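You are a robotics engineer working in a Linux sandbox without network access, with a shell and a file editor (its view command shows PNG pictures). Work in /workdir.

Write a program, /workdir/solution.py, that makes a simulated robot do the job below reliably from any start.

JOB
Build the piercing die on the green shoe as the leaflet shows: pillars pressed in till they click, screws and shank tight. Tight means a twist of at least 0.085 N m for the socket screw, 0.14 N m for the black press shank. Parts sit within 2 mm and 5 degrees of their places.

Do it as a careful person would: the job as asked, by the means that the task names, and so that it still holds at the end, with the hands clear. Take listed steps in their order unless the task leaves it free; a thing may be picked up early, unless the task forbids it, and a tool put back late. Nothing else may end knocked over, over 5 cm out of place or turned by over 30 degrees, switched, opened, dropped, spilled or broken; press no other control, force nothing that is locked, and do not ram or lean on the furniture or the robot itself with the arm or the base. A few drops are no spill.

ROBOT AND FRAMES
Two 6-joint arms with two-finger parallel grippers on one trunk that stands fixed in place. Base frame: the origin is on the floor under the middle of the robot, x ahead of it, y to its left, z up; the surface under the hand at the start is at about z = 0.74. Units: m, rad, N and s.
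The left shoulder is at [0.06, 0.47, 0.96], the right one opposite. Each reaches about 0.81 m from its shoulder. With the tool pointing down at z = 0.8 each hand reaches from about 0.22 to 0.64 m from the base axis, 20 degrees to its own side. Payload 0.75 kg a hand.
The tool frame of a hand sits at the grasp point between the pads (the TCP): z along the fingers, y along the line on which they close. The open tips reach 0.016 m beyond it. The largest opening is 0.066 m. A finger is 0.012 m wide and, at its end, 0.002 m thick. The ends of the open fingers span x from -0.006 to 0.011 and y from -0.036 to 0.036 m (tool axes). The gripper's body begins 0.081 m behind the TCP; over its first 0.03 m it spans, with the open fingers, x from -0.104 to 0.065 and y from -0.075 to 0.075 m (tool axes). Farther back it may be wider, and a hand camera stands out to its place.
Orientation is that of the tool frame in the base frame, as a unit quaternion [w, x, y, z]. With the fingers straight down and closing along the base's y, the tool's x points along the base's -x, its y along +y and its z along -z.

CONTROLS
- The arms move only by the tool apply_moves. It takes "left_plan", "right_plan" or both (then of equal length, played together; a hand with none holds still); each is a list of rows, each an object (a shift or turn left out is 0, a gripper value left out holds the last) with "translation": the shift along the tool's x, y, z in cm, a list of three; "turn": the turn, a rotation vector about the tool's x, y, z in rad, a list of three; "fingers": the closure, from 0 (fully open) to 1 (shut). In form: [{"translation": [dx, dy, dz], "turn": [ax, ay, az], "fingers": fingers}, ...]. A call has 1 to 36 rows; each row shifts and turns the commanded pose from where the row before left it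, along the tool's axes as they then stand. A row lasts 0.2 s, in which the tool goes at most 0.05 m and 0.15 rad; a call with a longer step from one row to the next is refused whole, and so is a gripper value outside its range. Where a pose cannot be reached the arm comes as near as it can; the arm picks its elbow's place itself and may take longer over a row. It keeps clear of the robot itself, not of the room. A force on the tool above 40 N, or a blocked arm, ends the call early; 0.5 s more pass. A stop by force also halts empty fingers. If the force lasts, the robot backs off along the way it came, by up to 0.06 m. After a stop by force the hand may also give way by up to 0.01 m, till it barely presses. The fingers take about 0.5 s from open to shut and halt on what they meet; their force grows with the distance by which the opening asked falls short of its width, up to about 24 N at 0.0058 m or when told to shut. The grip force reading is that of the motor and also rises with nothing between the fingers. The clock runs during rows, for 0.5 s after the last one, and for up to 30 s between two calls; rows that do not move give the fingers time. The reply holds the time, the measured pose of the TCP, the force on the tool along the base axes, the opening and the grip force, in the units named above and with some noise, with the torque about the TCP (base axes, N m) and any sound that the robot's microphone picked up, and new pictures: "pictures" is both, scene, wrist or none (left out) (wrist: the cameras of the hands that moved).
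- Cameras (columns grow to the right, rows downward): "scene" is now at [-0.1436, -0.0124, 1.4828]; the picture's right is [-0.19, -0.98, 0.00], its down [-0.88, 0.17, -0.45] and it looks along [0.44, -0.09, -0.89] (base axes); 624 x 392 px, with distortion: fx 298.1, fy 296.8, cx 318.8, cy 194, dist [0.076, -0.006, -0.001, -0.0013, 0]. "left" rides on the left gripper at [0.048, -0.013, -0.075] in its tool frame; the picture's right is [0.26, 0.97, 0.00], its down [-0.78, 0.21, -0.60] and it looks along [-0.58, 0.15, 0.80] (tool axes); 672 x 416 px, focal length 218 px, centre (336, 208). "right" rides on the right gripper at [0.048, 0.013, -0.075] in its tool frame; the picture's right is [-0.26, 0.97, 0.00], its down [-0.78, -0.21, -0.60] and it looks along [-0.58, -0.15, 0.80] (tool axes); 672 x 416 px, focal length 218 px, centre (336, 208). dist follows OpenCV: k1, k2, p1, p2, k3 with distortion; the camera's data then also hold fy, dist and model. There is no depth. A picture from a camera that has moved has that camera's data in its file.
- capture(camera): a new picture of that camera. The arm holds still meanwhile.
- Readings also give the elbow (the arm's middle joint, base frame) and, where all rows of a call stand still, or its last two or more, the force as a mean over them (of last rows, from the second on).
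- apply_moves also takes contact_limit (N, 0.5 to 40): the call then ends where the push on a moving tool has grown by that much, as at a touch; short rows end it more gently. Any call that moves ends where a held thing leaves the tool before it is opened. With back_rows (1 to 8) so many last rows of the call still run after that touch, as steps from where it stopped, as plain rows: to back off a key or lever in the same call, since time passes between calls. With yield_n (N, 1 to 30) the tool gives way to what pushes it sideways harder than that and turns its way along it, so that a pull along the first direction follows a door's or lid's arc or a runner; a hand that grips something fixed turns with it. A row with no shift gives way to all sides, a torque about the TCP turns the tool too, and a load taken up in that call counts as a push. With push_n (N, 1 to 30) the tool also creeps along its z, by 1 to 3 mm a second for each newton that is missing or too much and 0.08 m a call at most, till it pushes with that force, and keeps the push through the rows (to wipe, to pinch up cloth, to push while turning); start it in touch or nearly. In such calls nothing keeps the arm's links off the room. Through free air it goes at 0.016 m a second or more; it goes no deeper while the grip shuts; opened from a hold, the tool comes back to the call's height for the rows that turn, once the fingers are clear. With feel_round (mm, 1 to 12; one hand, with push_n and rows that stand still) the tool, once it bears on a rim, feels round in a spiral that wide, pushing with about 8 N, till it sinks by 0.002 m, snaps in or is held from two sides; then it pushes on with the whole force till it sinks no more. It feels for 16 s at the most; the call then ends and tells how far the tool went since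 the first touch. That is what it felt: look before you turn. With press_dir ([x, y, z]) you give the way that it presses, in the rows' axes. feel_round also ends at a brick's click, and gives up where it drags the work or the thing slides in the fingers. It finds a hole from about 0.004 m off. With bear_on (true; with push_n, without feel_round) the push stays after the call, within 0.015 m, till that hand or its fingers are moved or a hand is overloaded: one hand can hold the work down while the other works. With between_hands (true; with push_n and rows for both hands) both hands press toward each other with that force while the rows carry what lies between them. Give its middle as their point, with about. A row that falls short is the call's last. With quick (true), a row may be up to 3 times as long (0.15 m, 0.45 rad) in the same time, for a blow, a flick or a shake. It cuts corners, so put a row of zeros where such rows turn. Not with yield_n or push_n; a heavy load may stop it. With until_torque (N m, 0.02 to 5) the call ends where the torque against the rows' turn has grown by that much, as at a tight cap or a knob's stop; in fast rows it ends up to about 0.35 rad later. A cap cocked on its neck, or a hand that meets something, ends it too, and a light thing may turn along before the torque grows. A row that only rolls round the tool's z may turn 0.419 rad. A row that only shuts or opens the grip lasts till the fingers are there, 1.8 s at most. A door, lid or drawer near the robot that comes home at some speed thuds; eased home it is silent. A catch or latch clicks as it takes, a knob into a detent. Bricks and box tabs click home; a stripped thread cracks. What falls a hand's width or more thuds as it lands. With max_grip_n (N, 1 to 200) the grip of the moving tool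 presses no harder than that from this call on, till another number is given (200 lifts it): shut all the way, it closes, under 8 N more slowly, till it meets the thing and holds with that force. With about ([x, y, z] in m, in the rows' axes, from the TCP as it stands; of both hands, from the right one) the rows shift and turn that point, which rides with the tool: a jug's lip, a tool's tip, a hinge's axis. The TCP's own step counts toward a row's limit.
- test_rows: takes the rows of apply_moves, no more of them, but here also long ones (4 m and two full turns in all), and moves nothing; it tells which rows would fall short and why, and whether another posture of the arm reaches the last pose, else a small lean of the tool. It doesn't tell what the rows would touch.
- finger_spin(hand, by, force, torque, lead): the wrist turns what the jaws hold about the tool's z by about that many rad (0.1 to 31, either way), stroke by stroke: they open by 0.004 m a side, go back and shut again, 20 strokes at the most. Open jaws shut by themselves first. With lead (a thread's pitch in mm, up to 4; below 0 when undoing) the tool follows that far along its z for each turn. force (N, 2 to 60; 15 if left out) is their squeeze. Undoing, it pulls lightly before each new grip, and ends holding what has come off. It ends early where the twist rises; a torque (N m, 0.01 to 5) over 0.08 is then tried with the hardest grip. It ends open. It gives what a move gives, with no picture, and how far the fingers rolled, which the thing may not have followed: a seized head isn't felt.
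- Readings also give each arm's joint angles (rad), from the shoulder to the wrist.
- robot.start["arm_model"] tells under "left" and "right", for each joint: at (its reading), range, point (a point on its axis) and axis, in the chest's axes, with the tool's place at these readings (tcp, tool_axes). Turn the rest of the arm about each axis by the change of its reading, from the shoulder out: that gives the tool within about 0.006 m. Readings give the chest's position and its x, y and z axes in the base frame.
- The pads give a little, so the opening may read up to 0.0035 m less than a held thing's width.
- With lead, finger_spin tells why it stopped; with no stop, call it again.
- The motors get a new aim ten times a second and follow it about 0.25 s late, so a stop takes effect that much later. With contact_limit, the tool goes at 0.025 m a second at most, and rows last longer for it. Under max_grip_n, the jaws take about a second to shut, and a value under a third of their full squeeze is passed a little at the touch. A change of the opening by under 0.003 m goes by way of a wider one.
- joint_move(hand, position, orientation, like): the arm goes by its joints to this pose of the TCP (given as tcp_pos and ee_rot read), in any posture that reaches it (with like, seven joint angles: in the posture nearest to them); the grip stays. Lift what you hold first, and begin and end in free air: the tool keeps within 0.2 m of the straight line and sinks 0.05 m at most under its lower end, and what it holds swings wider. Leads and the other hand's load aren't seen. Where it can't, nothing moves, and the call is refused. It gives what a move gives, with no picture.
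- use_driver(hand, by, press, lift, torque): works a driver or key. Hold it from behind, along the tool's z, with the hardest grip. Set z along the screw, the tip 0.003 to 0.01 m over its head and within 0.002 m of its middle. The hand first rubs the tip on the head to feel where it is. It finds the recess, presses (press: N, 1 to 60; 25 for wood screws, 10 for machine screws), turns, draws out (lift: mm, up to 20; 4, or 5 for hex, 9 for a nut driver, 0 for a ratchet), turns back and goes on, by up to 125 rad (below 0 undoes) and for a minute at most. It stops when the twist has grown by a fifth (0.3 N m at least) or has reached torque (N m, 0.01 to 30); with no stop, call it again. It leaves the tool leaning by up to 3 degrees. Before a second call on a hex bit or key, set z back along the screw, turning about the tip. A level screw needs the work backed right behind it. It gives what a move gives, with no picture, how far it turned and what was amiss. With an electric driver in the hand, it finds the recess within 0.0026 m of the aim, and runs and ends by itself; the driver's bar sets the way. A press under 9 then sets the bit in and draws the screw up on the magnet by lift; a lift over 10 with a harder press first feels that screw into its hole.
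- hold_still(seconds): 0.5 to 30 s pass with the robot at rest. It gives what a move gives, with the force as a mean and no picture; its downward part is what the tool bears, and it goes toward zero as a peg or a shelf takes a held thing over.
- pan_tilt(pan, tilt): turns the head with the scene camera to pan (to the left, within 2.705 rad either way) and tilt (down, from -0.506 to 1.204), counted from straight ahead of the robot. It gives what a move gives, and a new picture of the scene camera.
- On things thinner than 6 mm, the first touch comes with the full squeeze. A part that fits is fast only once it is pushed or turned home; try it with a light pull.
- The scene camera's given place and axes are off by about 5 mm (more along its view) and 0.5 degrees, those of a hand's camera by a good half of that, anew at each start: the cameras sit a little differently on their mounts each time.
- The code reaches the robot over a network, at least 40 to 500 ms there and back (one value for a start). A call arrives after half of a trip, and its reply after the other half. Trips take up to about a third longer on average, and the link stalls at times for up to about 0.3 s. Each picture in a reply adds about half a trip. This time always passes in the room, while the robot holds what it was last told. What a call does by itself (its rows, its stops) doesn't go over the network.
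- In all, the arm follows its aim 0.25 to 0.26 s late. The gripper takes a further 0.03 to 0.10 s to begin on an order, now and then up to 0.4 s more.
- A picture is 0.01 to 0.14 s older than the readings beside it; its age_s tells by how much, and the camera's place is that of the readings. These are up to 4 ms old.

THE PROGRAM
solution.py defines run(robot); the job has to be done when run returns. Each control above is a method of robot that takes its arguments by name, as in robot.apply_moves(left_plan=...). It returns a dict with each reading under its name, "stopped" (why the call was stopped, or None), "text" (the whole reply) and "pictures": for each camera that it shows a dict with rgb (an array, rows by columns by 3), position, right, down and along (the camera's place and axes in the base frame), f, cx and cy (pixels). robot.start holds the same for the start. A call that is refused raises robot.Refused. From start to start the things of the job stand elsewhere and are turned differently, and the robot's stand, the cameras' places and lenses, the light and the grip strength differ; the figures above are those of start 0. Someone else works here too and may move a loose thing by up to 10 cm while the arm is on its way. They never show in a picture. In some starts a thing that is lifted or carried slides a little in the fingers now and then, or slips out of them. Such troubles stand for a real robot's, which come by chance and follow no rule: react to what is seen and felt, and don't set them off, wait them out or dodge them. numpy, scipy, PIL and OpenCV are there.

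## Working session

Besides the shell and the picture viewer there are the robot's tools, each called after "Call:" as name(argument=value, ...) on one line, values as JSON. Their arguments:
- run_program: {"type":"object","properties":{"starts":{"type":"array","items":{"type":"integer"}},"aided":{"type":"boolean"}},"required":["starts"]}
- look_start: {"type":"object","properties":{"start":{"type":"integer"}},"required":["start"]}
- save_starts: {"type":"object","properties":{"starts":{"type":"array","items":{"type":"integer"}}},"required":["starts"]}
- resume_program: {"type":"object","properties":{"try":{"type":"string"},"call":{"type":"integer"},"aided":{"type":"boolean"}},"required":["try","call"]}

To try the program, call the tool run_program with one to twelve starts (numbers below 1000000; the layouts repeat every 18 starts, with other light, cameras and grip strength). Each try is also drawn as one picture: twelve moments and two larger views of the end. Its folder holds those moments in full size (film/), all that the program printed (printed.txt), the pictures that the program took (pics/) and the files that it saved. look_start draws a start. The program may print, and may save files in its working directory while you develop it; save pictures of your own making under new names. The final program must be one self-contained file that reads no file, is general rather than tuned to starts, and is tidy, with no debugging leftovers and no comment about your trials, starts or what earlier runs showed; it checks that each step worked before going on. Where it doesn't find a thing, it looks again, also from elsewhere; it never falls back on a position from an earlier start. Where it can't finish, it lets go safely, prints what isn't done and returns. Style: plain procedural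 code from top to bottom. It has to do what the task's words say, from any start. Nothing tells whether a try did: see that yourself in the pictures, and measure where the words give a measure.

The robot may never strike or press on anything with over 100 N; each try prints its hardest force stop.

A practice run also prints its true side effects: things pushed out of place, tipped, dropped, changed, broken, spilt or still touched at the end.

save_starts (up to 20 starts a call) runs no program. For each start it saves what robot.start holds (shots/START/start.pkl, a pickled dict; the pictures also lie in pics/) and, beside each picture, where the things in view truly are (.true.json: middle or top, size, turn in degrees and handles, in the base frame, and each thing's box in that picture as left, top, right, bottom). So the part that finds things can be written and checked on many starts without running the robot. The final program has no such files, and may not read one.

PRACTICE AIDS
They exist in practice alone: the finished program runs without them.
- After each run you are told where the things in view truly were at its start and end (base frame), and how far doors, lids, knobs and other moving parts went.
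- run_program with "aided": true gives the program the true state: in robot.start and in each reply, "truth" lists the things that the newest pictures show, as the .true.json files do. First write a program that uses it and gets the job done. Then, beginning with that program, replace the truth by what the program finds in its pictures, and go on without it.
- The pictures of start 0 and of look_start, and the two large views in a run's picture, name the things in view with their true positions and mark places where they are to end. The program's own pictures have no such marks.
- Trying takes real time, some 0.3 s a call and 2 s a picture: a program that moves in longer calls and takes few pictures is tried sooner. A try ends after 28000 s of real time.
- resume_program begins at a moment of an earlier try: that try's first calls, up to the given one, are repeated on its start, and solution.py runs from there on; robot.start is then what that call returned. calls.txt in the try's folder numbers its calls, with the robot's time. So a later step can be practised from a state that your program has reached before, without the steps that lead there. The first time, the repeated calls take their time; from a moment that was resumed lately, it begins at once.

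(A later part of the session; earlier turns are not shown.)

```bash
cd /workdir && ls && wc -l src/*.py && cat src/h_carry.py
```

```text
__pycache__
an1.py
an2.py
an3.py
an4.py
an5.py
an6.py
band.py
build.py
cal.pkl
cl.py
core.py
crop.py
dev.py
e1.py
e2.py
ed.py
ev.sh
fd.py
harness.py
kin0.py
lay.py
lost.py
lv.py
mont.py
pics
plan18.py
runs
seg.sh
shots
show.py
sl.py
sl2.py
sm.py
solution.py
src
start0
stub.py
t1.py
t10.py
t11.py
t12.py
t13.py
t14.py
t15.py
t16.py
t17.py
t18.py
t19.py
t2.py
t20.py
t21.py
t22.py
t23.py
t24.py
t25.py
t26.py
t27.py
t28.py
t29.py
t3.py
t30.py
t31.py
t32.py
t33.py
t34.py
t35.py
t36.py
t37.py
t38.py
t39.py
t4.py
t40.py
t41.py
t42.py
t43.py
t44.py
t45.py
t46.py
t47.py
t48.py
t5.py
t6.py
t7.py
t8.py
t9.py
tq.py
v
vis0.py
vis1.py
vw.py
xl.py
xlib.py
   86 src/a_head.py
  193 src/b_arm.py
  102 src/c_parts.py
  257 src/d_see.py
  388 src/e_map.py
  180 src/f_plan.py
  180 src/g_hands.py
  227 src/h_carry.py
  296 src/i_job.py
 1909 total
# ---------------------------------------------------------------- carrying a part

def holds(hand, name):
    return abs(arms[hand]["opening"] - (GRIPS[kind_of(name)][2] - 1) * MM) < 0.003


def withdraw(hand, opening, step):
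    """Open the fingers and step back."""
    stay(hand, relax=True)
    arms[hand]["held"] = None
    move(hand, tool_now(hand) @ step, 0.4, touching=True, fingers=opening)
    reset_command(hand, tool_now(hand))


def draw_out(hand, S):
    """Lift the held part clear of its place S; where it binds, stir it loose."""
    name = arms[hand]["held"]
    clear, line = S[2, 3] + entry_at(name, S) + 0.01, tool_now(hand)
    for _ in range(9):
        before = things[name]["T"][2, 3]
        if before > clear:
            return
        step = min(clear + 0.008 - before, 0.025)
        move(hand, raised(line, tool_now(hand)[2, 3] + step - line[2, 3]), 0.35, touching=True)
        if things[name]["T"][2, 3] < before + 0.3 * step:
            stir(hand, things[name]["T"], 0.001, -0.005, 1)
    withdraw(hand, opening_for(name), stand_off(name))
    raise Missing(name + " does not come free")


def pick_up(way):
    name, hand, thing = way["name"], way["hand"], things[way["name"]]
    park(but=hand)
    thing["T"] = thing["T"] @ about_z(way["spins"][0])
    travel(hand, thing["T"] @ way["grasp"] @ stand_off(name), opening_for(name))
    if not refit(look(hand), thing, spread_of(3, 0.7, 0.3, 2, thing["T"])):
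        raise Missing(name + " is no longer where it was")
    G = thing["T"] @ way["grasp"]
    settle(hand, G @ stand_off(name), 3 * MM)
    move(hand, G, 0.4, relax=True)
    if settle(hand, G, 1 * MM) < 4 * MM:
        stay(hand, fingers=0)
    if not holds(hand, name):
        withdraw(hand, opening_for(name), stand_off(name))
        raise Missing(name + " did not come between the fingers")
    arms[hand].update(held=name, grip=inv(tool_now(hand)) @ thing["T"])
    draw_out(hand, thing["T"])
    refit_held(look(hand))


def feed(hand, S, entry):
    """Lower the held part to S, stirring it wherever it catches. Returns how high above S it stays."""
    name, grip = arms[hand]["held"], arms[hand]["grip"]
    thing, slender = things[name], kind_of(name) in SLENDER

    def height():
        return thing["T"][2, 3] - S[2, 3]

    move(hand, raised(S, entry + 0.004) @ inv(grip), 0.3)
    gap, out = max(height() - entry, 0), S[:2, 3] - SHOULDER[hand][:2]
    swing = out * gap * (SHOULDER[hand][2] - thing["T"][2, 3]) / (out @ out)
    trim(hand, pose((*swing, 0)) @ S)
    dip(hand, max(height() - entry, 0) + 0.003)
    if 0 < entry < 0.006:       # too shallow to tell by the height whether the part is in
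        for reach in (0.002, 0.0035):
            stir(hand, S, reach, 0.0025)
    caught, stirs, line = height() > entry - 0.002, 0, None
    while height() > 0.0012 and not thing.get("clicked") and stirs < (2 if slender or line is None else 4) + (not caught):
        if caught:
            stirs += 1
            reach = 0.001 + stirs * (0.0005 if slender else 0.001)
            press = 0.0025 + 0.0015 * stirs * (line is not None)
            stir(hand, thing["T"] if height() < entry - 0.003 else S, reach, press, 1 + stirs + (not slender))
        before = height()
        if before < -0.001:
            break
        if before < entry - 0.005:
            line = tool_now(hand) if line is None else line
            step = min(before + 0.002, 0.008 if slender else 0.012)
            move(hand, raised(line, tool_now(hand)[2, 3] - step - line[2, 3]), 0.25, touching=True)
        else:
            step = min(before + 0.002, 0.004)
            dip(hand, step)
        caught = before - height() < 0.4 * min(step, before)
        stirs *= before - height() < 0.005
    return height()


def press_home(hand):
    """Press the held pillar until it clicks. If it seems to sink far, it is only giving way in the fingers."""
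    thing = things[arms[hand]["held"]]
    lowest = thing["T"][2, 3] - 0.006
    for depth in (0.008, 0.012, 0.016, 0.02, 0.02):
        if thing.get("clicked") or thing["T"][2, 3] < lowest:
            break
        dip(hand, depth)
        if depth > 0.015 and not thing.get("clicked"):
            stir(hand, thing["T"], 0.002, 0.012, 2)
    return thing.get("clicked", False)


def hover_over(hand, S):
    """Hold the part above its place S, wherever it now sits in the fingers. Returns a view from there."""
    name = arms[hand]["held"]
    for _ in range(3):
        hover = raised(S, entry_at(name, S) + 0.02) @ inv(arms[hand]["grip"])
        if strain(hand, hover) + crowding(*hand_points(hand, hover, arms[hand]["opening"]), [name]) > BLOCKED:
            break
        travel(hand, hover)
        view = look(hand)
        if refit_held(view):
            return view
    raise Trouble(name + " has turned too far in the fingers")


def set_down(hand, target, seated):
    """Put the held part at a target, given on the die or on the table, let go and see where it is."""
    name = arms[hand]["held"]
    thing = things[name]

    def place():
        return on_die(target) if seated else target

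    for aside in np.array([0, 1.3, -1.3, 0, 2.6, -2.6]) * MM * ("sections" in thing):
        view = hover_over(hand, place())
        if seated:
            refit_die(view)
        aim = pose(aside * np.cross(tool_now(hand)[:3, 1], (0, 0, 1))) @ place()
        height = feed(hand, aim, entry_at(name, place()))
        if -0.004 < height < 0.003 and (kind_of(name) != "pillar" or not seated or press_home(hand)) or thing.get("clicked"):
            break
        draw_out(hand, place())
    else:
        raise Trouble(name + " does not go in")
    withdraw(hand, opening_for(name), stand_off(name))
    thing["T"], view = place(), look(hand)
    if seated:
        refit_die(view)
        thing["T"] = place()
    if not refit(view, thing, spread_of(0.7 if seated else 2, 4 if seated else 0.7, 1, 1, thing["T"])):
        raise Missing(name + " is not seen where it was put")


def put_aside():
    """Set down what a hand still holds: on its old place in the rack or on its rest, else on a spare spot."""
    for hand, arm in arms.items():
        if arm["held"]:
            name, here, home = arm["held"], {(hand, 0): (0, 0)}, things[arm["held"]].get("home")
            way = dict(transfer(name, here, {} if home is None else stances(name, home, [hand])), target=home)
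            if way["cost"] > 14:
                way = min(way, detour(name, here), key=lambda way: way["cost"])
            if way["cost"] == np.inf:
                raise Trouble("there is no place for " + name)
            set_down(hand, way["target"] @ about_z(way["spins"][1]), False)


def look_for(name, places, again):
    """Find a part anew: at the places where it may have stayed, else anywhere on the table."""
    views, thing = survey(again), things.pop(name)
    move_die(locate(views, die(), things["shoe"]["T"], spread_of(3, 0.5, 0.2, 1.5))[0])
    twins = [other for other in things.values() if (other["size"][:2] == thing["size"][:2]).all()]

    def believed(found):
        return [(T, score) for T, score in found
                if score > 0.62 and all(distance(twin, centre_of(dict(thing, T=T))) > 0.003 for twin in twins)]

    found = believed(locate(views, thing, T, spread_of(3, 3, 2, 3, T), 5) for T in places)
    if not found and "sections" in thing:
        found = believed(candidates(sifted(views, thing["colour"]), kind_of(name), "upright", TABLE))
    for apart in (True, False) if "sections" in thing else (False,):
        if max((score for _, score in found), default=0) < 0.7:
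            found += believed(fallen_poses(views, thing, apart))
    things[name] = thing
    if not found:
        raise Missing("not seen: " + name)
    thing["T"] = max(found, key=lambda entry: entry[1])[0]


def off_seat(name, seat):
    """How far a part is above its seat on the die; infinite where it is not over that seat."""
    error = inv(on_die(seat)) @ things[name]["T"]
    askew = 0 if "sections" in things[name] else abs(error[1, 0])
    if np.hypot(*error[:2, 3]) > 0.0035 or error[2, 2] < np.cos(3.5 * DEG) or askew > 0.04 or error[2, 3] < -0.004:
        return np.inf
    if kind_of(name) == "pillar":
        return 0 if things[name].get("clicked") else np.inf
    return error[2, 3]


def best_way(name, target):
    """The way to carry a part to a target on the die: directly where that suits a hand, else by a spare spot."""
    here = stances(name, things[name]["T"], lifting=True)
    goal = None if target is None else stances(name, on_die(target))
    way = dict(transfer(name, here, goal or {}), target=target, seated=True)
    if way["cost"] > 14:
        other = detour(name, here, goal)
        if other["cost"] + 6 < way["cost"]:
            way = dict(other, seated=False)
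    if way["cost"] == np.inf:
        raise Missing("no hand can get at " + name)
    return way


def bring(name, seat=None, early=0.0, finish=None):
    """Bring a part to its seat on the die, letting go of it early above that, and finish it there.

    With no seat, bring it to a spare spot."""
    places, lost = [things[name]["T"]], 0
    for _ in range(9):
        try:
            if lost:
                look_for(name, places, lost - 1)
                lost = 0
            put_aside()
            if seat is not None and off_seat(name, seat) < 0.003 + early * bool(finish):
                return finish(name, seat, early) if finish else None
            way = best_way(name, None if seat is None else raised(seat, early))
            target = way["target"] @ about_z(way["spins"][1])
            places = [things[name]["T"], on_die(target) if way["seated"] else target]
            pick_up(way)
            set_down(way["hand"], target, way["seated"])
            if seat is None:
                return None
        except Trouble as trouble:
            print(trouble)
            lost += bool(lost) or isinstance(trouble, Missing)
    raise Trouble(name + " could not be put in its place")
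```

```bash
cd /workdir && cat src/g_hands.py
```

```text
# ---------------------------------------------------------------- fine moves and looks

PARK = {hand: tool_pose((0.25, 0.48 * SIDE[hand], 1.03), 0, 0) for hand in HANDS}
# Where the left hand looks from (x, y, z, yaw, lean); the right one mirrors it.
OUTLOOKS = [(0.27, 0.30, 1.00, 0, 0), (0.35, 0.27, 0.93, -90, 0), (0.40, 0.28, 0.98, 0, 5), (0.50, 0.28, 0.99, 0, 20),
            (0.48, 0.10, 0.98, -10, 25), (0.45, 0.10, 0.93, -70, 35), (0.38, 0.02, 0.93, -90, 10), (0.38, 0.08, 0.97, 0, 12),
            (0.33, 0.15, 0.93, 20, 30), (0.36, 0.15, 0.93, 80, 0), (0.29, 0.06, 0.97, 0, 0), (0.36, 0.12, 0.93, -50, -15)]


def view_in(reply, hand):
    picture = reply["pictures"][hand]
    return dict(hand=hand, q=arms[hand]["q"].copy(), opening=arms[hand]["opening"], rgb=picture["rgb"], f=picture["f"],
                centre=np.array([picture["cx"], picture["cy"]]) - 0.5, table=np.log([150, 145, 115.0]))


def stay(hand, rows=1, **options):
    return follow({hand: [arms[hand]["q"]] * rows}, touching=True, **options)


def look(hand):
    return view_in(stay(hand, pictures="wrist"), hand)


def settle(hand, T, tolerance):
    """Take out what the joints' friction has left of the way to T. Returns the distance that remains."""
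    for _ in range(3):
        error = twist(inv(tool_now(hand)) @ T)
        if np.linalg.norm(error[:3]) < tolerance and np.linalg.norm(error[3:]) < 0.012 or np.linalg.norm(error[:3]) > 0.02:
            break
        follow({hand: [inverse(hand, T)]}, relax=True)
    return np.linalg.norm((tool_now(hand) - T)[:3, 3])


def travel(hand, T, fingers=None):
    """Go to T over everything that stands between; the fingers take their opening before the way down."""
    for _ in range(3):
        path, above = route(hand, T)
        if not follow({hand: path})["cut"] and not follow({hand: straight(hand, above, T)}, True, fingers=fingers)["cut"]:
            return
        reset_command(hand, raised(tool_now(hand), 0.01))
    raise Trouble(f"the way of the {hand} arm is blocked")


def park(but=None):
    for hand in HANDS:
        if hand != but and np.linalg.norm((tool_now(hand) - PARK[hand])[:3, 3]) > 0.05:
            travel(hand, PARK[hand])


def survey(again):
    """Pictures of the whole table from both hands. Each time again they are taken from other places."""
    dx, dy, dz = [(0, 0, 0), (-0.03, 0.04, 0.01), (0, -0.04, 0.03)][again % 3]
    views = []
    for hand in HANDS:
        park()
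        for x, y, z, yaw, lean in OUTLOOKS:
            T = tool_pose((x + dx, (y + dy) * SIDE[hand], z + dz), yaw * DEG * SIDE[hand], lean * DEG)
            path = paced([arms[hand]["q"], inverse(hand, T)])
            views.append(view_in(follow({hand: path}, True, fingers=OPEN, pictures="wrist"), hand))
    park()
    return views


def refit(view, thing, spread):
    """Take a thing's pose from a close view, if that shows it."""
    result = fit(view, thing, spread)
    if result["score"] > 0.48:
        thing["T"] = result["T"]
    return result["score"] > 0.48


def refit_die(view, shift=1.5, yaw=0.6):
    """Take the die's pose from a close view; the farther off it is found, the better it has to show."""
    for widen, enough in ((1, 0.48), (4, 0.62)):
        result = fit(view, die(), spread_of(shift * widen, 0.5, 0.15, yaw * widen))
        near = np.linalg.norm((result["T"] - things["shoe"]["T"])[:3, 3]) < 2 * shift * MM
        if result["score"] > enough and (near or result["count"] > 100):
            move_die(result["T"])
            return True
    return False


def find_die(hand, shift=1.5, yaw=0.6):
    """Look where the die is; returns the view."""
    view = look(hand)
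    refit_die(view, shift, yaw)
    return view


def refit_held(view):
    """Measure how the part sits in the fingers; it can slide along the pads and swivel between them.

    Returns whether it sits much as it did."""
    arm, tool = arms[view["hand"]], tool_now(view["hand"])
    thing = things[arm["held"]]
    best = dict(T=thing["T"], score=0.7 if kind_of(arm["held"]) == "screw" else 0.4)
    trials = [(0.7, 1, 0), (2.5, 4, 0), (7, 14, 0)] + [(5, 10, angle) for angle in (-25, 25, -50, 50, -75, 75)]
    seen, count = 0, None
    for slide, swivel, angle in trials:
        if best["score"] > 0.8 or angle and seen > 0.45 or seen > 0.45 and count < 30:
            break
        G = inv(about_y(angle * DEG) @ arm["grip"])
        lever = np.block([[G[:3, :3], np.cross(G[:3, 3], G[:3, :3].T).T], [np.zeros((3, 3)), G[:3, :3]]])
        spread = np.diag(np.r_[np.r_[slide, 1, slide] * MM, np.r_[1, swivel, 1] * DEG] ** 2)
        if "sections" in thing:     # a round part slides along its axis
            spread[:3, :3] = (np.outer(G[2, :3], G[2, :3]) * slide ** 2 + np.eye(3) * 0.5) * MM ** 2
        result = fit(view, thing, lever @ spread @ lever.T, tool @ inv(G))
        count = count or result["count"] + 1
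        if not angle:
            result["score"] *= min(1.2 * result["count"] / count, 1)
            seen = max(seen, result["score"])
        best = result if result["score"] > max(best["score"] + 0.08, 0.62 * bool(angle)) else best
    change = twist(inv(thing["T"]) @ best["T"])
    thing["T"], arm["grip"] = best["T"], inv(tool) @ best["T"]
    return np.linalg.norm(change[:3]) < 0.008 and np.linalg.norm(change[3:]) < 6 * DEG


def wrist_step(hand, point, shift, yaw=0.0):
    """Joint readings that shift a point of the tool sideways and turn it about the vertical, by the wrist alone."""
    T, J = forward(hand, arms[hand]["q"] + arms[hand]["offset"])
    slide = J[:3, 3:] + np.cross(J[3:, 3:].T, point - T[:3, 3]).T
    A = np.vstack([slide[:2], 0.06 * J[5, 3:]])
    step = np.linalg.solve(A.T @ A + 0.008 ** 2 * np.eye(3), A.T @ np.r_[shift[:2], 0.06 * yaw])
    return arms[hand]["q"] + np.r_[0, 0, 0, step]


def elbow_step(hand, point, shift):
    """Joint readings that shift a point of the tool a little, without the shoulder and its wide friction band."""
    T, J = forward(hand, arms[hand]["q"] + arms[hand]["offset"])
    slide = J[:3, 2:5] + np.cross(J[3:, 2:5].T, point - T[:3, 3]).T
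    step = np.linalg.solve(slide.T @ slide + 0.008 ** 2 * np.eye(3), slide.T @ shift)
    return arms[hand]["q"] + np.r_[0, 0, step, 0]


def wrapped(angle):
    return (angle + np.pi) % (2 * np.pi) - np.pi


def sunk(hand, q, depth):
    """Joint readings lower by depth through the shoulder alone, which presses without twisting the hand."""
    return q + [0, depth / np.hypot(*(tool_now(hand)[:2, 3] - SHOULDER[hand][:2])), 0, 0, 0, 0]


def off_aim(hand, aim):
    """Where the foot of the held part is, and the shift and turn that it lacks to its aim."""
    thing = things[arms[hand]["held"]]
    yaw = 0.0 if "sections" in thing else wrapped(heading(aim) - heading(thing["T"]))
    return thing["T"][:3, 3], aim[:2, 3] - thing["T"][:2, 3], yaw


def trim(hand, aim, tries=2):
    for _ in range(tries):
        foot, shift, yaw = off_aim(hand, aim)
        if np.hypot(*shift) + 0.06 * abs(yaw) < 0.7 * MM:
            break
        follow({hand: [wrist_step(hand, foot, shift, yaw)]}, touching=True)


def stir(hand, aim, reach, press, turns=3):
    """Rub the held part round its aim in a growing spiral while bearing on it lightly.

    A slender part is rubbed only along the line on which the fingers close, where it cannot swivel."""
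    foot, shift, yaw = off_aim(hand, aim)
    name, across = arms[hand]["held"], tool_now(hand)[:2, 1]
    sway = 0.0 if "sections" in things[name] else min(reach / 0.2, 0.7 * DEG)
    start, path = random.uniform(0, 2 * np.pi), []
    for k in range(1, 6 * turns + 1):
        share, angle = k / (6 * turns), start + k * np.pi / 3
        circle = reach * share * np.array([np.cos(angle), np.sin(angle)])
        if kind_of(name) in SLENDER:
            circle = across * (across @ circle)
        path.append(sunk(hand, wrist_step(hand, foot, shift + circle, yaw + sway * np.sqrt(share) * np.sin(1.4 * k)), press))
    path += [sunk(hand, wrist_step(hand, foot, shift, yaw), press)] * 2
    return follow({hand: path}, touching=True, rub=1.0)


def dip(hand, depth, **options):
    return follow({hand: [sunk(hand, arms[hand]["q"], depth * share) for share in (0.3, 0.65, 1)]}, touching=True, **options)
```

```bash
cd /workdir && cat src/i_job.py src/c_parts.py
```

```text
# ---------------------------------------------------------------- screwing

# Pitch and depth of the grip on the head (mm), and the twist to be read at the wrist (N m), friction included.
THREADS = {"screw": (1.0, 4, 0.21), "shank": (1.5, 12, 0.26)}
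STROKE = 2.6


def roll(hand, angle, **options):
    """Turn the last joint alone, to an angle counted the way that tightens."""
    q, end = arms[hand]["q"], -SIDE[hand] * angle
    angles = np.linspace(q[5], end, int(abs(end - q[5]) / 0.4) + 2)[1:]
    return follow({hand: [np.r_[q[:5], a] for a in angles]}, touching=True, **options)


def rolled(hand):
    return -SIDE[hand] * arms[hand]["q"][5]


def centre_on(hand, point, slack):
    """Bring the middle between the fingertips to a point, or up to slack below it."""
    for _ in range(4):
        tips = carry(tool_now(hand), (0, 0, 0.016))
        shift = point - tips
        shift[2] -= np.clip(shift[2], 0, slack)
        if shift[2] < -0.0025:
            dip(hand, -shift[2] - 0.0015)
        elif np.hypot(*shift[:2]) > 0.0009 or abs(shift[2]) > 0.0005:
            follow({hand: [elbow_step(hand, tips, shift)]}, touching=True)
        else:
            break


def tighten(hand, name, head, tight):
    """Turn on in small steps until the twist is reached, or until the head stands fast and its corners part the pads.

    The pads' middle is kept over the head, which would otherwise work its way out of them."""
    stay(hand, fingers=0)
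    twists, narrowest = [0.0], arms[hand]["opening"]
    while holds(hand, name) and rolled(hand) < STROKE:
        pads, along = carry(tool_now(hand), (0.002, 0, 0.016)), tool_now(hand)[:3, 0]
        q = wrist_step(hand, pads, along * (along @ (head - pads))) - [0, 0, 0, 0, 0, 0.22 * SIDE[hand]]
        twists.append(follow({hand: [q]}, touching=True)[hand + "_wrist_torque"][2])
        narrowest = min(narrowest, arms[hand]["opening"])
        if min(twists[-2:]) >= tight or arms[hand]["opening"] > narrowest + 0.3 * MM and max(twists[-3:]) > 0.15:
            return True
    return False


def screw_down(name, seat, length):
    """Turn a part that stands in its thread down by the thread's length, and tighten it twice."""
    thing, (pitch, depth, tight) = things[name], THREADS[kind_of(name)]
    opening, lead = (GRIPS[kind_of(name)][2] + 8) * MM, pitch * MM / (2 * np.pi)

    def tips(height):
        return carry(on_die(seat), (0, 0, thing["size"][2] - depth * MM + max(height, 0)))

    def upright(hand, height):
        return tool_pose(tips(height + 0.016), bearing(hand, tips(0)) + STROKE, 0)

    hand = min(HANDS, key=lambda hand: np.linalg.norm(wrist_of(hand, upright(hand, 0))))
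    to_go, firm = length / lead, 0
    park(but=hand)
    for attempt in range(4):
        travel(hand, upright(hand, max(to_go * lead, 0) + depth * MM + 0.02), opening)
        find_die(hand)
        move(hand, upright(hand, max(to_go * lead, 0) + 0.002), 0.3)
        while to_go > -25:
            centre_on(hand, tips(to_go * lead), max(to_go * lead - 0.001, 0))
            start, back = rolled(hand), -STROKE
            if to_go > 3.5 and not attempt:
                roll(hand, min(STROKE, start + to_go - 2), fingers=0)
            elif tighten(hand, name, tips(0), tight):
                firm += 1
                back += (rolled(hand) + STROKE - 0.45) % (np.pi / 3)       # a fresh grip, on the head's flats
            if firm == 2 or not holds(hand, name):
                break
            to_go -= rolled(hand) - start
            roll(hand, back, fingers=opening)
        withdraw(hand, opening, stand_off(name))
        if firm == 2:
            return
        if to_go <= -25:
            break
    raise Missing(name + " does not get tight")


# ---------------------------------------------------------------- sliding the die

WORK_X = 0.345      # with the shoe this near, a hand can stand upright over each of its threads
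SHARES = np.linspace(0, 1, 7)


def loose_parts():
    return [name for names in SMALL_PARTS for name in names if "seat" not in things[name]]


def lane(start, end):
    """Points that the shoe passes through between two shifts."""
    body = carry(things["shoe"]["T"], body_points(things["shoe"]))
    return np.vstack([body + shift for shift in np.linspace(start, end, 11)])


def work_shift():
    """The shift that brings the shoe into good reach of both arms, with a free way there and straight back."""
    x, y = things["shoe"]["T"][:2, 3]

    def cost(shift):
        points = np.vstack([lane(0, shift), lane(shift, shift * (0.1, 1, 0))]) + [0, 0, 0.016]
        tight = crowding(points, np.full(len(points), 0.015), loose_parts() + ["shoe", "dowel 1", "dowel 2"])
        return tight + 30 * max(abs(y + shift[1]) - 0.04, 0) + 10 * abs(shift[1])

    return min((np.array([WORK_X - x, aside, 0]) for aside in np.linspace(-0.025, 0.025, 11)), key=cost)


def handhold(hand, point, depth, opening, shift):
    """The tool's pose on the die at a point of it that suits a hand best along the die's way and keeps it to its side."""
    touched = loose_parts() + ["shoe", "dowel 1", "dowel 2"]
    moving = touched + [name for name, thing in things.items() if "seat" in thing]
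    S = things["shoe"]["T"]

    def cost(T):
        aside = (SIDE[hand] * (carry(T, BODY) - S[:3, 3])[:, 1]).min()
        poses = [pose(share * shift) @ T for share in SHARES]
        return (max(strain(hand, P) + crowding(*hand_points(hand, P, opening), moving) for P in poses)
                + crowding(*hand_points(hand, T, opening), touched) + 8 * (1 + T[2, 2]) + 2000 * max(0.022 - aside, 0))

    return inv(S) @ min((grasp_pose(carry(S, np.array(point) * MM), -SIDE[hand] * yaw * DEG, lean * DEG, depth)
                         for yaw in range(30, 91, 10) for lean in range(20, 61, 5)), key=cost)


def slide_die(handholds, shift, gap):
    """Move both hands by a shift, the die following them after a gap; then see where it has got to.

    The die's drag and the joints' friction may add up to a stop on force; a few of these are ridden out."""
    starts, length = {hand: on_die(T) for hand, T in handholds.items()}, np.linalg.norm(shift)
    done, stops = 0.0, 0
    while done < 1 and stops < 6 and (gap or min(arm["opening"] for arm in arms.values()) > 0.003):
        shares = np.unique(np.minimum(done + np.arange(1, 16) * 0.003 / length, 1))
        lifts = np.clip(0.4 * (shares * length - gap), 0, 0.5 * gap)     # a pushing finger would bear down on the die
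        paths = {hand: [inverse(hand, raised(pose(share * shift) @ T, lift)) for share, lift in zip(shares, lifts)]
                 for hand, T in starts.items()}
        done = shares[-1]
        if follow(paths, touching=True)["cut"]:
            done = min((tool_now(hand) - T)[:3, 3] @ shift for hand, T in starts.items()) / length ** 2
            stops += 1
    moved = np.mean([(tool_now(hand) - T)[:3, 3] for hand, T in starts.items()], 0)
    move_die(pose(moved * max(1 - gap / np.linalg.norm(moved), 0)) @ things["shoe"]["T"])
    for hand in HANDS:
        withdraw(hand, 0 if gap else 0.026, pose((0, 0, -0.06)))
    views = [view_in(stay(hand, fingers=OPEN, pictures="wrist"), hand) for hand in HANDS]
    if not all([refit_die(view, 4, 2) for view in views]):
        move_die(locate(survey(0), die(), things["shoe"]["T"], spread_of(15, 0.5, 0.2, 6))[0])


def dowel_holds(shift):
    return {hand: handhold(hand, (x, y, 36), 0.005, 0.026, shift) for hand, (x, y) in zip(HANDS, DOWELS)}


def in_the_way(shift):
    """The loose parts that the shoe or the hands would come near while drawing it."""
    hands = np.vstack([hand_points(hand, pose(share * shift) @ on_die(T), 0.026)[0]
                       for hand, T in dowel_holds(shift).items() for share in SHARES])
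    start, passed, found = lane(0, 0 * shift), lane(0, shift), []
    for name in loose_parts():
        gap = distance(things[name], passed).min()
        if gap < 0.015 or gap < min(0.03, distance(things[name], start).min() - 0.003) or distance(things[name], hands).min() < 0.012:
            found.append(name)
    return sorted(found, key=lambda name: -things[name]["size"][2])


def take_dowel(hand, T):
    travel(hand, on_die(T) @ pose((0, 0, -0.045)), 0.026)
    find_die(hand, 2.5, 1)
    move(hand, on_die(T), 0.4, relax=True)
    if settle(hand, on_die(T), 1.5 * MM) < 5 * MM:
        stay(hand, fingers=0)
    return 0.003 < arms[hand]["opening"] < 0.008


def draw_near():
    """Clear the shoe's lane and draw the shoe toward the robot by its two dowels."""
    shift = work_shift()
    goal = things["shoe"]["T"][:3, 3] + shift
    for _ in range(9):
        blocking = in_the_way(shift)
        if blocking:
            bring(blocking[0])
            continue
        handholds = dowel_holds(shift)
        if all([take_dowel(hand, T) for hand, T in handholds.items()]):
            slide_die(handholds, shift, 0)
        else:
            for hand in HANDS:
                withdraw(hand, 0.026, pose((0, 0, -0.06)))
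        shift = goal - things["shoe"]["T"][:3, 3]
        if np.linalg.norm(shift) < 0.015:
            return
    raise Trouble("the shoe could not be drawn near")


def push_back(home):
    """Push the die straight back to where the shoe stood, with the shut fingers against its near face."""
    for _ in range(4):
        park()
        length = (home - things["shoe"]["T"])[0, 3]
        if length < 0.025:
            break
        shift = np.array([length + 0.003, 0, 0])
        handholds = {hand: handhold(hand, (-80 * SIDE[hand], -62, 12), 0, 0, shift) for hand in HANDS}
        for hand, T in handholds.items():
            travel(hand, on_die(T) @ pose((0, 0, -0.03)), 0)
            move(hand, on_die(T), 0.4, relax=True)
            settle(hand, on_die(T), 2 * MM)
        slide_die(handholds, shift, 0.01)
    if np.linalg.norm((home - things["shoe"]["T"])[:3, 3]) > 0.045:
        raise Trouble("the die does not go back to its place")


# ---------------------------------------------------------------- the job

# The leaflet's steps: the kind of part, its seat on the shoe, and how far above that the fingers let go of it (mm).
STEPS = ([("die plate", (0, 0, 22), 0), ("stripper", (0, 0, 33), 0)]
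         + [("screw", (x, y, 15), 6) for x, y in SCREW_HOLES]
         + [("pillar", (x, y, 5.5), 0) for x, y in PILLAR_HOLES[::-1]]
         + [("spring", (x, y, 26), 0) for x, y in PILLAR_HOLES]
         + [("punch plate", (0, 0, 72), 0)]
         + [("punch", (x, y, 38), 0.5) for x, y in PUNCH_HOLES[::-1]]
         + [("blue plate", (0, 0, 92), 0), ("shank", (0, 0, 92.5), 5)])


def start_up(robot):
    link["robot"] = robot
    things.clear()
    add_thing("base", pose((-0.006, 0, TABLE)))
    for hand in HANDS:
        arms[hand] = dict(offset=np.zeros(6), mount=CAMERA[hand], held=None)
    for hand in sorted(HANDS, key=lambda hand: -SIDE[hand] * robot.start[hand + "_tcp_pos"][1]):
        reset_command(hand, PARK[hand])


def map_everything():
    stages = [map_shoe, map_table, map_plates, map_rack, map_block, map_small_parts]
    for again in range(4):
        views = survey(again)
        try:
            while stages:
                stages[0](views)
                stages.pop(0)
            return
        except Trouble as trouble:
            print(trouble)
    raise Trouble("not everything was found")


def do_step(kind, seat, early):
    """Put the handiest part of a kind on its seat, and screw it down if it has a thread."""
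    seat, early = seat_at(*seat), early * MM
    names = [name for name, thing in things.items() if kind_of(name) == kind and "seat" not in thing]
    if len(names) > 1:
        goal = stances(names[0], on_die(raised(seat, early)))
        names.sort(key=lambda name: transfer(name, stances(name, things[name]["T"]), goal)["cost"])
    bring(names[0], seat, early, screw_down if kind in THREADS else None)
    join_die(names[0], seat)


def let_go():
    """Set down whatever is still held: in a good place or, failing that, right below."""
    try:
        put_aside()
    except Trouble:
        for hand, arm in arms.items():
            if arm["held"]:
                foot = things[arm["held"]]["T"][2, 3]
                move(hand, raised(tool_now(hand), TABLE - foot), 0.3, touching=True, contact_limit=15)
                withdraw(hand, opening_for(arm["held"]), stand_off(arm["held"]))


def run(robot):
    steps, home = list(STEPS), None
    try:
        start_up(robot)
        map_everything()
        home = things["shoe"]["T"]
        draw_near()
        while steps:
            do_step(*steps[0])
            steps.pop(0)
    except (Trouble, robot.Refused) as trouble:
        print(f"Stopped: {trouble}. Not done: {', '.join(step[0] for step in steps)}.")
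    for ending in (let_go, lambda: home is None or push_back(home), park):
        try:
            ending()
        except (Trouble, robot.Refused) as trouble:
            print(f"Not done: {trouble}.")
    if not steps:
        print("The die is built.")
# ---------------------------------------------------------------- the parts

def slab(size, colour, holes=(), mass=0.0):
    """A flat thing: its size and holes (x, y, radius) in mm; the origin is under its middle."""
    size = np.array(size) * MM
    corners = np.array([(x, y, z) for x in (-0.5, 0.5) for y in (-0.5, 0.5) for z in (0, 1)]) * size
    return dict(size=size, holes=np.reshape(holes, (-1, 3)) * MM, hull=corners, colour=colour, mass=mass)


def turned(sections, colour, mass=0.0, tip=0.0):
    """A round thing: its sections (radius, from, to) in mm above its foot; lying, its head end is tip degrees up."""
    sections = np.array(sections) * MM
    radius, length = sections[:, 0].max(), sections[:, 2].max()
    hull = [(r * np.cos(a), r * np.sin(a), z) for r, *ends in sections for z in ends for a in np.arange(8) * np.pi / 4]
    return dict(sections=sections, size=np.array([2 * radius, 2 * radius, length]), hull=np.array(hull),
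                colour=colour, mass=mass, tip=tip * DEG)


def drilled(places, radius):
    return [(x, y, radius) for x, y in places]


PILLAR_HOLES = [(-83, 0), (83, 0)]
PUNCH_HOLES = [(-49.5, 0), (-16.5, 0), (16.5, 0), (49.5, 0)]
SCREW_HOLES = [(-57, 21), (57, -21)]
DOWELS = [(-57, -21), (57, 21)]
KINDS = {
    "shoe": slab((208, 96, 22), "green", drilled(PILLAR_HOLES, 8) + drilled(SCREW_HOLES, 2.9)),
    "die plate": slab((132, 56, 11), "steel", drilled(SCREW_HOLES + DOWELS, 3.2) + drilled(PUNCH_HOLES, 2.7), 0.6),
    "stripper": slab((132, 56, 10), "dark", drilled(SCREW_HOLES + DOWELS, 3.2) + drilled(PUNCH_HOLES, 2.9), 0.55),
    "punch plate": slab((198, 42, 10), "steel", drilled(PILLAR_HOLES, 8.45) + drilled(PUNCH_HOLES, 4.45), 0.6),
    "blue plate": slab((198, 42, 10), "blue", drilled(PILLAR_HOLES, 8.4) + [(0, 0, 6)], 0.6),
    "screw": turned([(2.2, 0, 0.8), (2.9, 0.8, 28), (5, 28, 33.7)], "dark", 0.01, 4),
    "pillar": turned([(8, 0, 105), (12, 16.5, 20.5), (6.3, 105, 110)], "steel", 0.17, -2.6),
    "spring": turned([(13, 0, 46)], "red", 0.04),
    "punch": turned([(1.8, 0, 1), (2.5, 1, 21), (4, 21, 44), (6.3, 44, 54)], "steel", 0.02, 5),
    "shank": turned([(6, 0, 9.5), (12.5, 9.5, 49.5)], "dark", 0.14),
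    "dowel": turned([(3, 0, 22)], "steel"),
    "rack": slab((250, 34, 40), "wood"),
    "short rest": slab((92, 160, 20), "wood"),
    "long rest": slab((148, 160, 20), "wood"),
    "block": slab((150, 36, 26), "wood", [(-55, 0, 3.3), (-15, 0, 3.3), (40, 0, 6.3)]),
    "post": slab((33, 33, 60), "wood"),
    "key": turned([(3, 0, 22), (7, 22, 34)], "dark"),
    "handle": slab((62, 25, 26), "orange"),
    "leaflet": slab((430, 20, 300), "white"),
    "base": slab((360, 1400, 150), None),
}


def kind_of(name):
    return name.rstrip(" 1234")


def add_thing(name, T):
    things[name] = dict(KINDS[kind_of(name)], T=T)


def seat_at(x, y, z):
    return pose(np.array([x, y, z]) * MM)


def join_die(name, seat):
    """From now on this thing moves with the shoe."""
    things[name].update(seat=seat, T=things["shoe"]["T"] @ seat)


def die():
    """The shoe and all that sits on it, as one thing."""
    return dict(T=things["shoe"]["T"], members=[thing for thing in things.values() if "seat" in thing])


def on_die(T):
    """A pose given on the die, in the base frame."""
    return things["shoe"]["T"] @ T


def move_die(T):
    level = about_z(heading(T), (*T[:2, 3], TABLE))
    for thing in die()["members"]:
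        thing["T"] = level @ thing["seat"]


def centre_of(thing):
    return carry(thing["T"], (0, 0, thing["size"][2] / 2))


def lying(thing, middle, yaw):
    """The pose of a round thing that lies on the table with its head toward yaw."""
    T = about_z(yaw, (*middle, 0)) @ about_y(np.pi / 2 - thing["tip"]) @ pose((0, 0, -thing["size"][2] / 2))
    return raised(T, TABLE - carry(T, thing["hull"])[:, 2].min())


def distance(thing, points):
    """About how far points are from a thing's surface; below 0 inside it."""
    p = carry(inv(thing["T"]), points)
    if "sections" not in thing:
        return (abs(p - thing["size"] * [0, 0, 0.5]) - thing["size"] / 2).max(-1)
    out, z = np.hypot(p[..., 0], p[..., 1]), p[..., 2]
    return np.min([np.maximum(out - radius, np.maximum(low - z, z - high)) for radius, low, high in thing["sections"]], 0)
```

```bash
cd /workdir && cat src/a_head.py src/b_arm.py
```

```text
"""Build the piercing die on the green shoe, in the order of its leaflet."""
import re

import cv2
import numpy as np
from scipy.spatial.transform import Rotation

cv2.setNumThreads(1)
MM = 1e-3
DEG = np.pi / 180
TABLE = 0.74
HANDS = ("left", "right")
SIDE = {"left": 1, "right": -1}

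link = {}       # the robot
arms = {}       # per hand: readings, servo lag, calibration and the part it holds
things = {}     # everything found on the table, by name


class Trouble(Exception):
    """A step did not work."""


class Missing(Trouble):
    """A part is not where the map has it."""


# ---------------------------------------------------------------- poses

def pose(position=(0, 0, 0), turn=(0, 0, 0)):
    """A 4x4 pose from a position and a rotation vector."""
    T = np.eye(4)
    T[:3, :3] = cv2.Rodrigues(np.array(turn, float))[0]
    T[:3, 3] = position
    return T


def turn_of(R):
    """The rotation vector of a pose or rotation matrix, exact for small turns."""
    axis = np.array([R[2, 1] - R[1, 2], R[0, 2] - R[2, 0], R[1, 0] - R[0, 1]]) / 2
    sine = np.linalg.norm(axis)
    return axis * np.arctan2(sine, (np.trace(R[:3, :3]) - 1) / 2) / max(sine, 1e-12)


def twist(T):
    return np.r_[T[:3, 3], turn_of(T)]


def nudge(d):
    return pose(d[:3], d[3:])


def inv(T):
    out = np.eye(4)
    out[:3, :3] = T[:3, :3].T
    out[:3, 3] = -T[:3, :3].T @ T[:3, 3]
    return out


def carry(T, points):
    return np.asarray(points) @ T[:3, :3].T + T[:3, 3]


def about_z(angle, position=(0, 0, 0)):
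    c, s = np.cos(angle), np.sin(angle)
    return np.array([[c, -s, 0, position[0]], [s, c, 0, position[1]], [0, 0, 1, position[2]], [0, 0, 0, 1.0]])


def about_y(angle, position=(0, 0, 0)):
    c, s = np.cos(angle), np.sin(angle)
    return np.array([[c, 0, s, position[0]], [0, 1, 0, position[1]], [-s, 0, c, position[2]], [0, 0, 0, 1.0]])


def raised(T, height):
    return about_z(0, (0, 0, height)) @ T


def heading(T):
    return np.arctan2(T[1, 0], T[0, 0])


def tool_pose(position, yaw, lean):
    """Fingers down, leaning toward the direction yaw; with a lean above 0 the camera is underneath."""
    return about_z(yaw, position) @ about_y(np.pi - lean)


# ---------------------------------------------------------------- the arms

SHOULDER = {hand: np.array([0.06, 0.47 * SIDE[hand], 0.96]) for hand in HANDS}
UPPER_ARM = np.array([0.05955, 0, 0.3])
FOREARM, HAND_LENGTH = 0.3, 0.1997
REACH = 0.589
JOINT_LOW = np.array([-2.9, -1.7, 0.1, -2.2, 0.18, -2.99])
JOINT_HIGH = np.array([2.9, 1.215, 3.0, 2.2, 2.1, 2.99])
PACE = np.array([0.075, 0.05, 0.06, 0.13, 0.13, 0.14])
OPEN = 0.066
EASY_LIFT = 11.0    # the moment that a shoulder raises with ease, in N m; it stalls at some 11.6


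def forward(hand, q):
    """The tool's pose at joint angles q, and its Jacobian."""
    s = -SIDE[hand]
    base = about_z(s * q[0], SHOULDER[hand])
    upper = base @ about_y(q[1])
    fore = upper @ about_y(q[2], UPPER_ARM)
    roll = fore @ about_z(s * q[3], (0, 0, FOREARM))
    bend = roll @ about_y(q[4])
    tool = bend @ about_z(s * q[5], (0, 0, HAND_LENGTH))
    axes = np.array([s * base[:3, 2], upper[:3, 1], fore[:3, 1], s * roll[:3, 2], bend[:3, 1], s * tool[:3, 2]])
    levers = tool[:3, 3] - np.array([link[:3, 3] for link in (base, upper, fore, roll, bend, tool)])
    return tool, np.vstack([np.cross(axes, levers).T, axes.T])


def wrist_of(hand, T):
    return T[:3, 3] - HAND_LENGTH * T[:3, 2] - SHOULDER[hand]


def bearing(hand, point):
    return np.arctan2(point[1] - SHOULDER[hand][1], point[0] - SHOULDER[hand][0])


def inverse(hand, T):
    """The joint readings at which the tool truly is at T, or as near as the arm reaches."""
    s, wrist = -SIDE[hand], wrist_of(hand, T)
    upper, kink = np.linalg.norm(UPPER_ARM), np.arctan2(UPPER_ARM[0], UPPER_ARM[2])
    far = min(np.linalg.norm(wrist), REACH + 0.004)
    elbow = np.arccos(np.clip((far ** 2 - upper ** 2 - FOREARM ** 2) / (2 * upper * FOREARM), -1, 1))
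    swing = np.arctan2(wrist[1], wrist[0])
    lift = (np.arctan2(np.hypot(*wrist[:2]), wrist[2]) - kink
            - np.arctan2(FOREARM * np.sin(elbow), upper + FOREARM * np.cos(elbow)))
    M = (about_z(swing) @ about_y(lift + elbow + kink))[:3, :3].T @ T[:3, :3]
    return np.array([s * swing, lift, elbow + kink, s * np.arctan2(M[1, 2], M[0, 2]),
                     np.arccos(np.clip(M[2, 2], -1, 1)), s * np.arctan2(M[2, 1], -M[2, 0])]) - arms[hand]["offset"]


def strain(hand, T):
    """How awkward a pose is for an arm; infinite where it cannot take it."""
    far = np.linalg.norm(wrist_of(hand, T))
    if far > REACH:
        return np.inf
    q = inverse(hand, T)
    if (q < JOINT_LOW).any() or (q > JOINT_HIGH).any():
        return np.inf
    beyond = np.maximum([(far - 0.55) / 0.03, (q[1] - 1.1) / 0.08, (0.7 - q[4]) / 0.25], 0)
    return beyond @ beyond + 0.3 * (q[3] / min(q[4], 1)) ** 2 + 0.1 * q[5] ** 2


def tool_now(hand):
    return forward(hand, arms[hand]["q"] + arms[hand]["offset"])[0]


def take_readings(reply):
    """Keep a reply's readings; the fine TCP reading sharpens the coarse joint angles."""
    for hand in HANDS:
        q = np.delete(reply[hand + "_joint angles"], 2)
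        T, J = forward(hand, q)
        J = J[:3]
        q += J.T @ np.linalg.solve(J @ J.T + 0.004 * np.eye(3), reply[hand + "_tcp_pos"] - T[:3, 3])
        arms[hand].update(q=q, opening=reply[hand + "_opening"])
        if arms[hand]["held"]:
            things[arms[hand]["held"]]["T"] = tool_now(hand) @ arms[hand]["grip"]


def moments(hand, q, mass):
    """The moments on the shoulder of the arm's own weight and of a mass in its hand."""
    T = forward(hand, q)[0]
    return (2.3 * np.sin(q[1] + 0.2) + 11.4 * np.hypot(*wrist_of(hand, T)[:2]),
            mass * 9.81 * np.hypot(*(T[:2, 3] - SHOULDER[hand][:2])))


def friction_band(hand, q):
    """Middle and half width of the band by which each joint trails its command."""
    held = arms[hand]["held"]
    weight, load = moments(hand, q, things[held]["mass"] if held else 0.0)
    middle = np.array([0, -3.6 * weight - 5.2 * load, -3.0 - 2.3 * load, 0, -1.0, 0])
    half = np.array([2.8, 9.5 + 1.5 * weight + 2.0 * load, 7.0, 2.8, 3.8, 3.2])
    return middle * 1e-3, half * 1e-3


def rows_between(A, B):
    step = twist(inv(A) @ B)
    if abs(step[:5]).max() < 1e-6 and abs(step[5]) < 0.419:
        return [{"turn": [0, 0, float(step[5])]}]
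    count = int(max(np.linalg.norm(step[:3]) / 0.048, np.linalg.norm(step[3:]) / 0.145)) + 1
    shifts = [pose(turn=-step[3:] * k / count)[:3, :3] @ step[:3] * 100 / count for k in range(count)]
    return [{"translation": shift.tolist(), "turn": (step[3:] / count).tolist()} for shift in shifts]


def commands_for(hand, path, relax, rub):
    """Joint commands that lead each joint by its friction band, so that the readings follow the path."""
    arm = arms[hand]
    middle, half = friction_band(hand, arm["q"])
    lead = np.clip((arm["lag"] - middle) / half, -1, 1)
    last, run, commands = arm["q"].copy(), np.zeros(6), []
    for q in path:
        step = np.where(abs(q - last) > 0.0006, q - last, 0)
        run = np.where(step * run < 0, step, run + step)
        lead = np.where(step != 0, np.sign(step), lead)
        last += step
        middle, half = friction_band(hand, q)
        commands.append(q + middle + lead * half + np.sign(step) * rub * np.array([0, 0, 0, 8, 5, 10]) * 1e-3)
    if relax:
        commands += [commands[-1], path[-1] + middle]
    return commands, run, middle + (not relax) * lead * half


def follow(paths, relax=False, touching=False, rub=0.0, fingers=None, **options):
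    """Move one or both arms along paths of joint readings. Returns the last reply."""
    plans, ends = {}, {}
    for hand, path in paths.items():
        commands, run, lag = commands_for(hand, path, relax, rub)
        poses = [forward(hand, q)[0] for q in [arms[hand]["q"] + arms[hand]["lag"]] + commands]
        plans[hand] = [row for A, B in zip(poses, poses[1:]) for row in rows_between(A, B)]
        ends[hand] = commands[-1], run, lag
        if fingers is not None:
            plans[hand].insert(0, {"fingers": float(np.clip(1 - fingers / OPEN, 0, 1))})
    count = max(len(plan) for plan in plans.values())
    before = {hand: arms[hand]["q"] + arms[hand]["lag"] for hand in HANDS}
    for first in range(0, count, 36):
        rows = {hand + "_plan": (plan + [{}] * count)[first:min(first + 36, count)] for hand, plan in plans.items()}
        reply = link["robot"].apply_moves(**rows, **options)
        reply["cut"] = bool(reply["stopped"]) or "out of reach" in reply["text"]
        if reply["cut"]:
            break
    take_readings(reply)
    for hand, arm in arms.items():
        heard = re.findall(r"\b(snap|click|pop)", reply["text"])
        if heard and arm["held"] and kind_of(arm["held"]) == "pillar":
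            things[arm["held"]]["clicked"] = heard[-1] != "pop"
        if hand not in paths:
            arm["lag"] = before[hand] - arm["q"]
        elif reply["cut"]:
            arm["lag"] = friction_band(hand, arm["q"])[0]
        else:
            command, run, lag = ends[hand]
            arm["lag"] = command - arm["q"]
            if not touching:
                arm["lag"] += np.clip(abs(run) / 0.05, 0, 0.8) * np.clip(lag - arm["lag"], -0.015, 0.015)
    for arm in arms.values():
        if arm["held"] and arm["opening"] < 0.003:
            name, arm["held"] = arm["held"], None
            raise Missing(name + " slipped out of the fingers")
    return reply


def paced(postures, pace=1.0):
    """Rows along a line of postures that start and end gently, so that no joint falls behind the others."""
    way = np.r_[0, np.cumsum((abs(np.diff(postures, axis=0)) / PACE).max(1) + 1e-9)] / pace
    count = max(1, int(np.ceil(way[-1] + 3 if way[-1] > 4 else 4 * np.sqrt(way[-1]) - 1)))
    steps = np.minimum(np.minimum(np.arange(count) + 1, count - np.arange(count)), 4)
    at = np.cumsum(steps) / steps.sum() * way[-1]
    return list(np.transpose([np.interp(at, way, joint) for joint in np.transpose(postures)]))


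def straight(hand, A, B, pace=1.0):
    """Joint readings along the straight line from tool pose A to tool pose B."""
    d = twist(inv(A) @ B)
    return paced([inverse(hand, A @ nudge(d * share)) for share in np.linspace(0, 1, 9)], pace)


def move(hand, T, pace=0.6, **options):
    return follow({hand: straight(hand, tool_now(hand), T, pace)}, **options)


def reset_command(hand, T):
    """Go to T by the joints, after which the arm's command is known exactly. Returns whether the robot did so."""
    q = inverse(hand, T)
    q += friction_band(hand, q)[0]
    command = forward(hand, q)[0]
    x, y, z, w = Rotation.from_matrix(command[:3, :3]).as_quat()
    try:
        take_readings(link["robot"].joint_move(hand=hand, position=command[:3, 3].tolist(), orientation=[w, x, y, z],
                                               like=np.insert(q, 2, 0).tolist()))
    except link["robot"].Refused:
        return False
    arms[hand]["lag"] = q - arms[hand]["q"]
    return True
```

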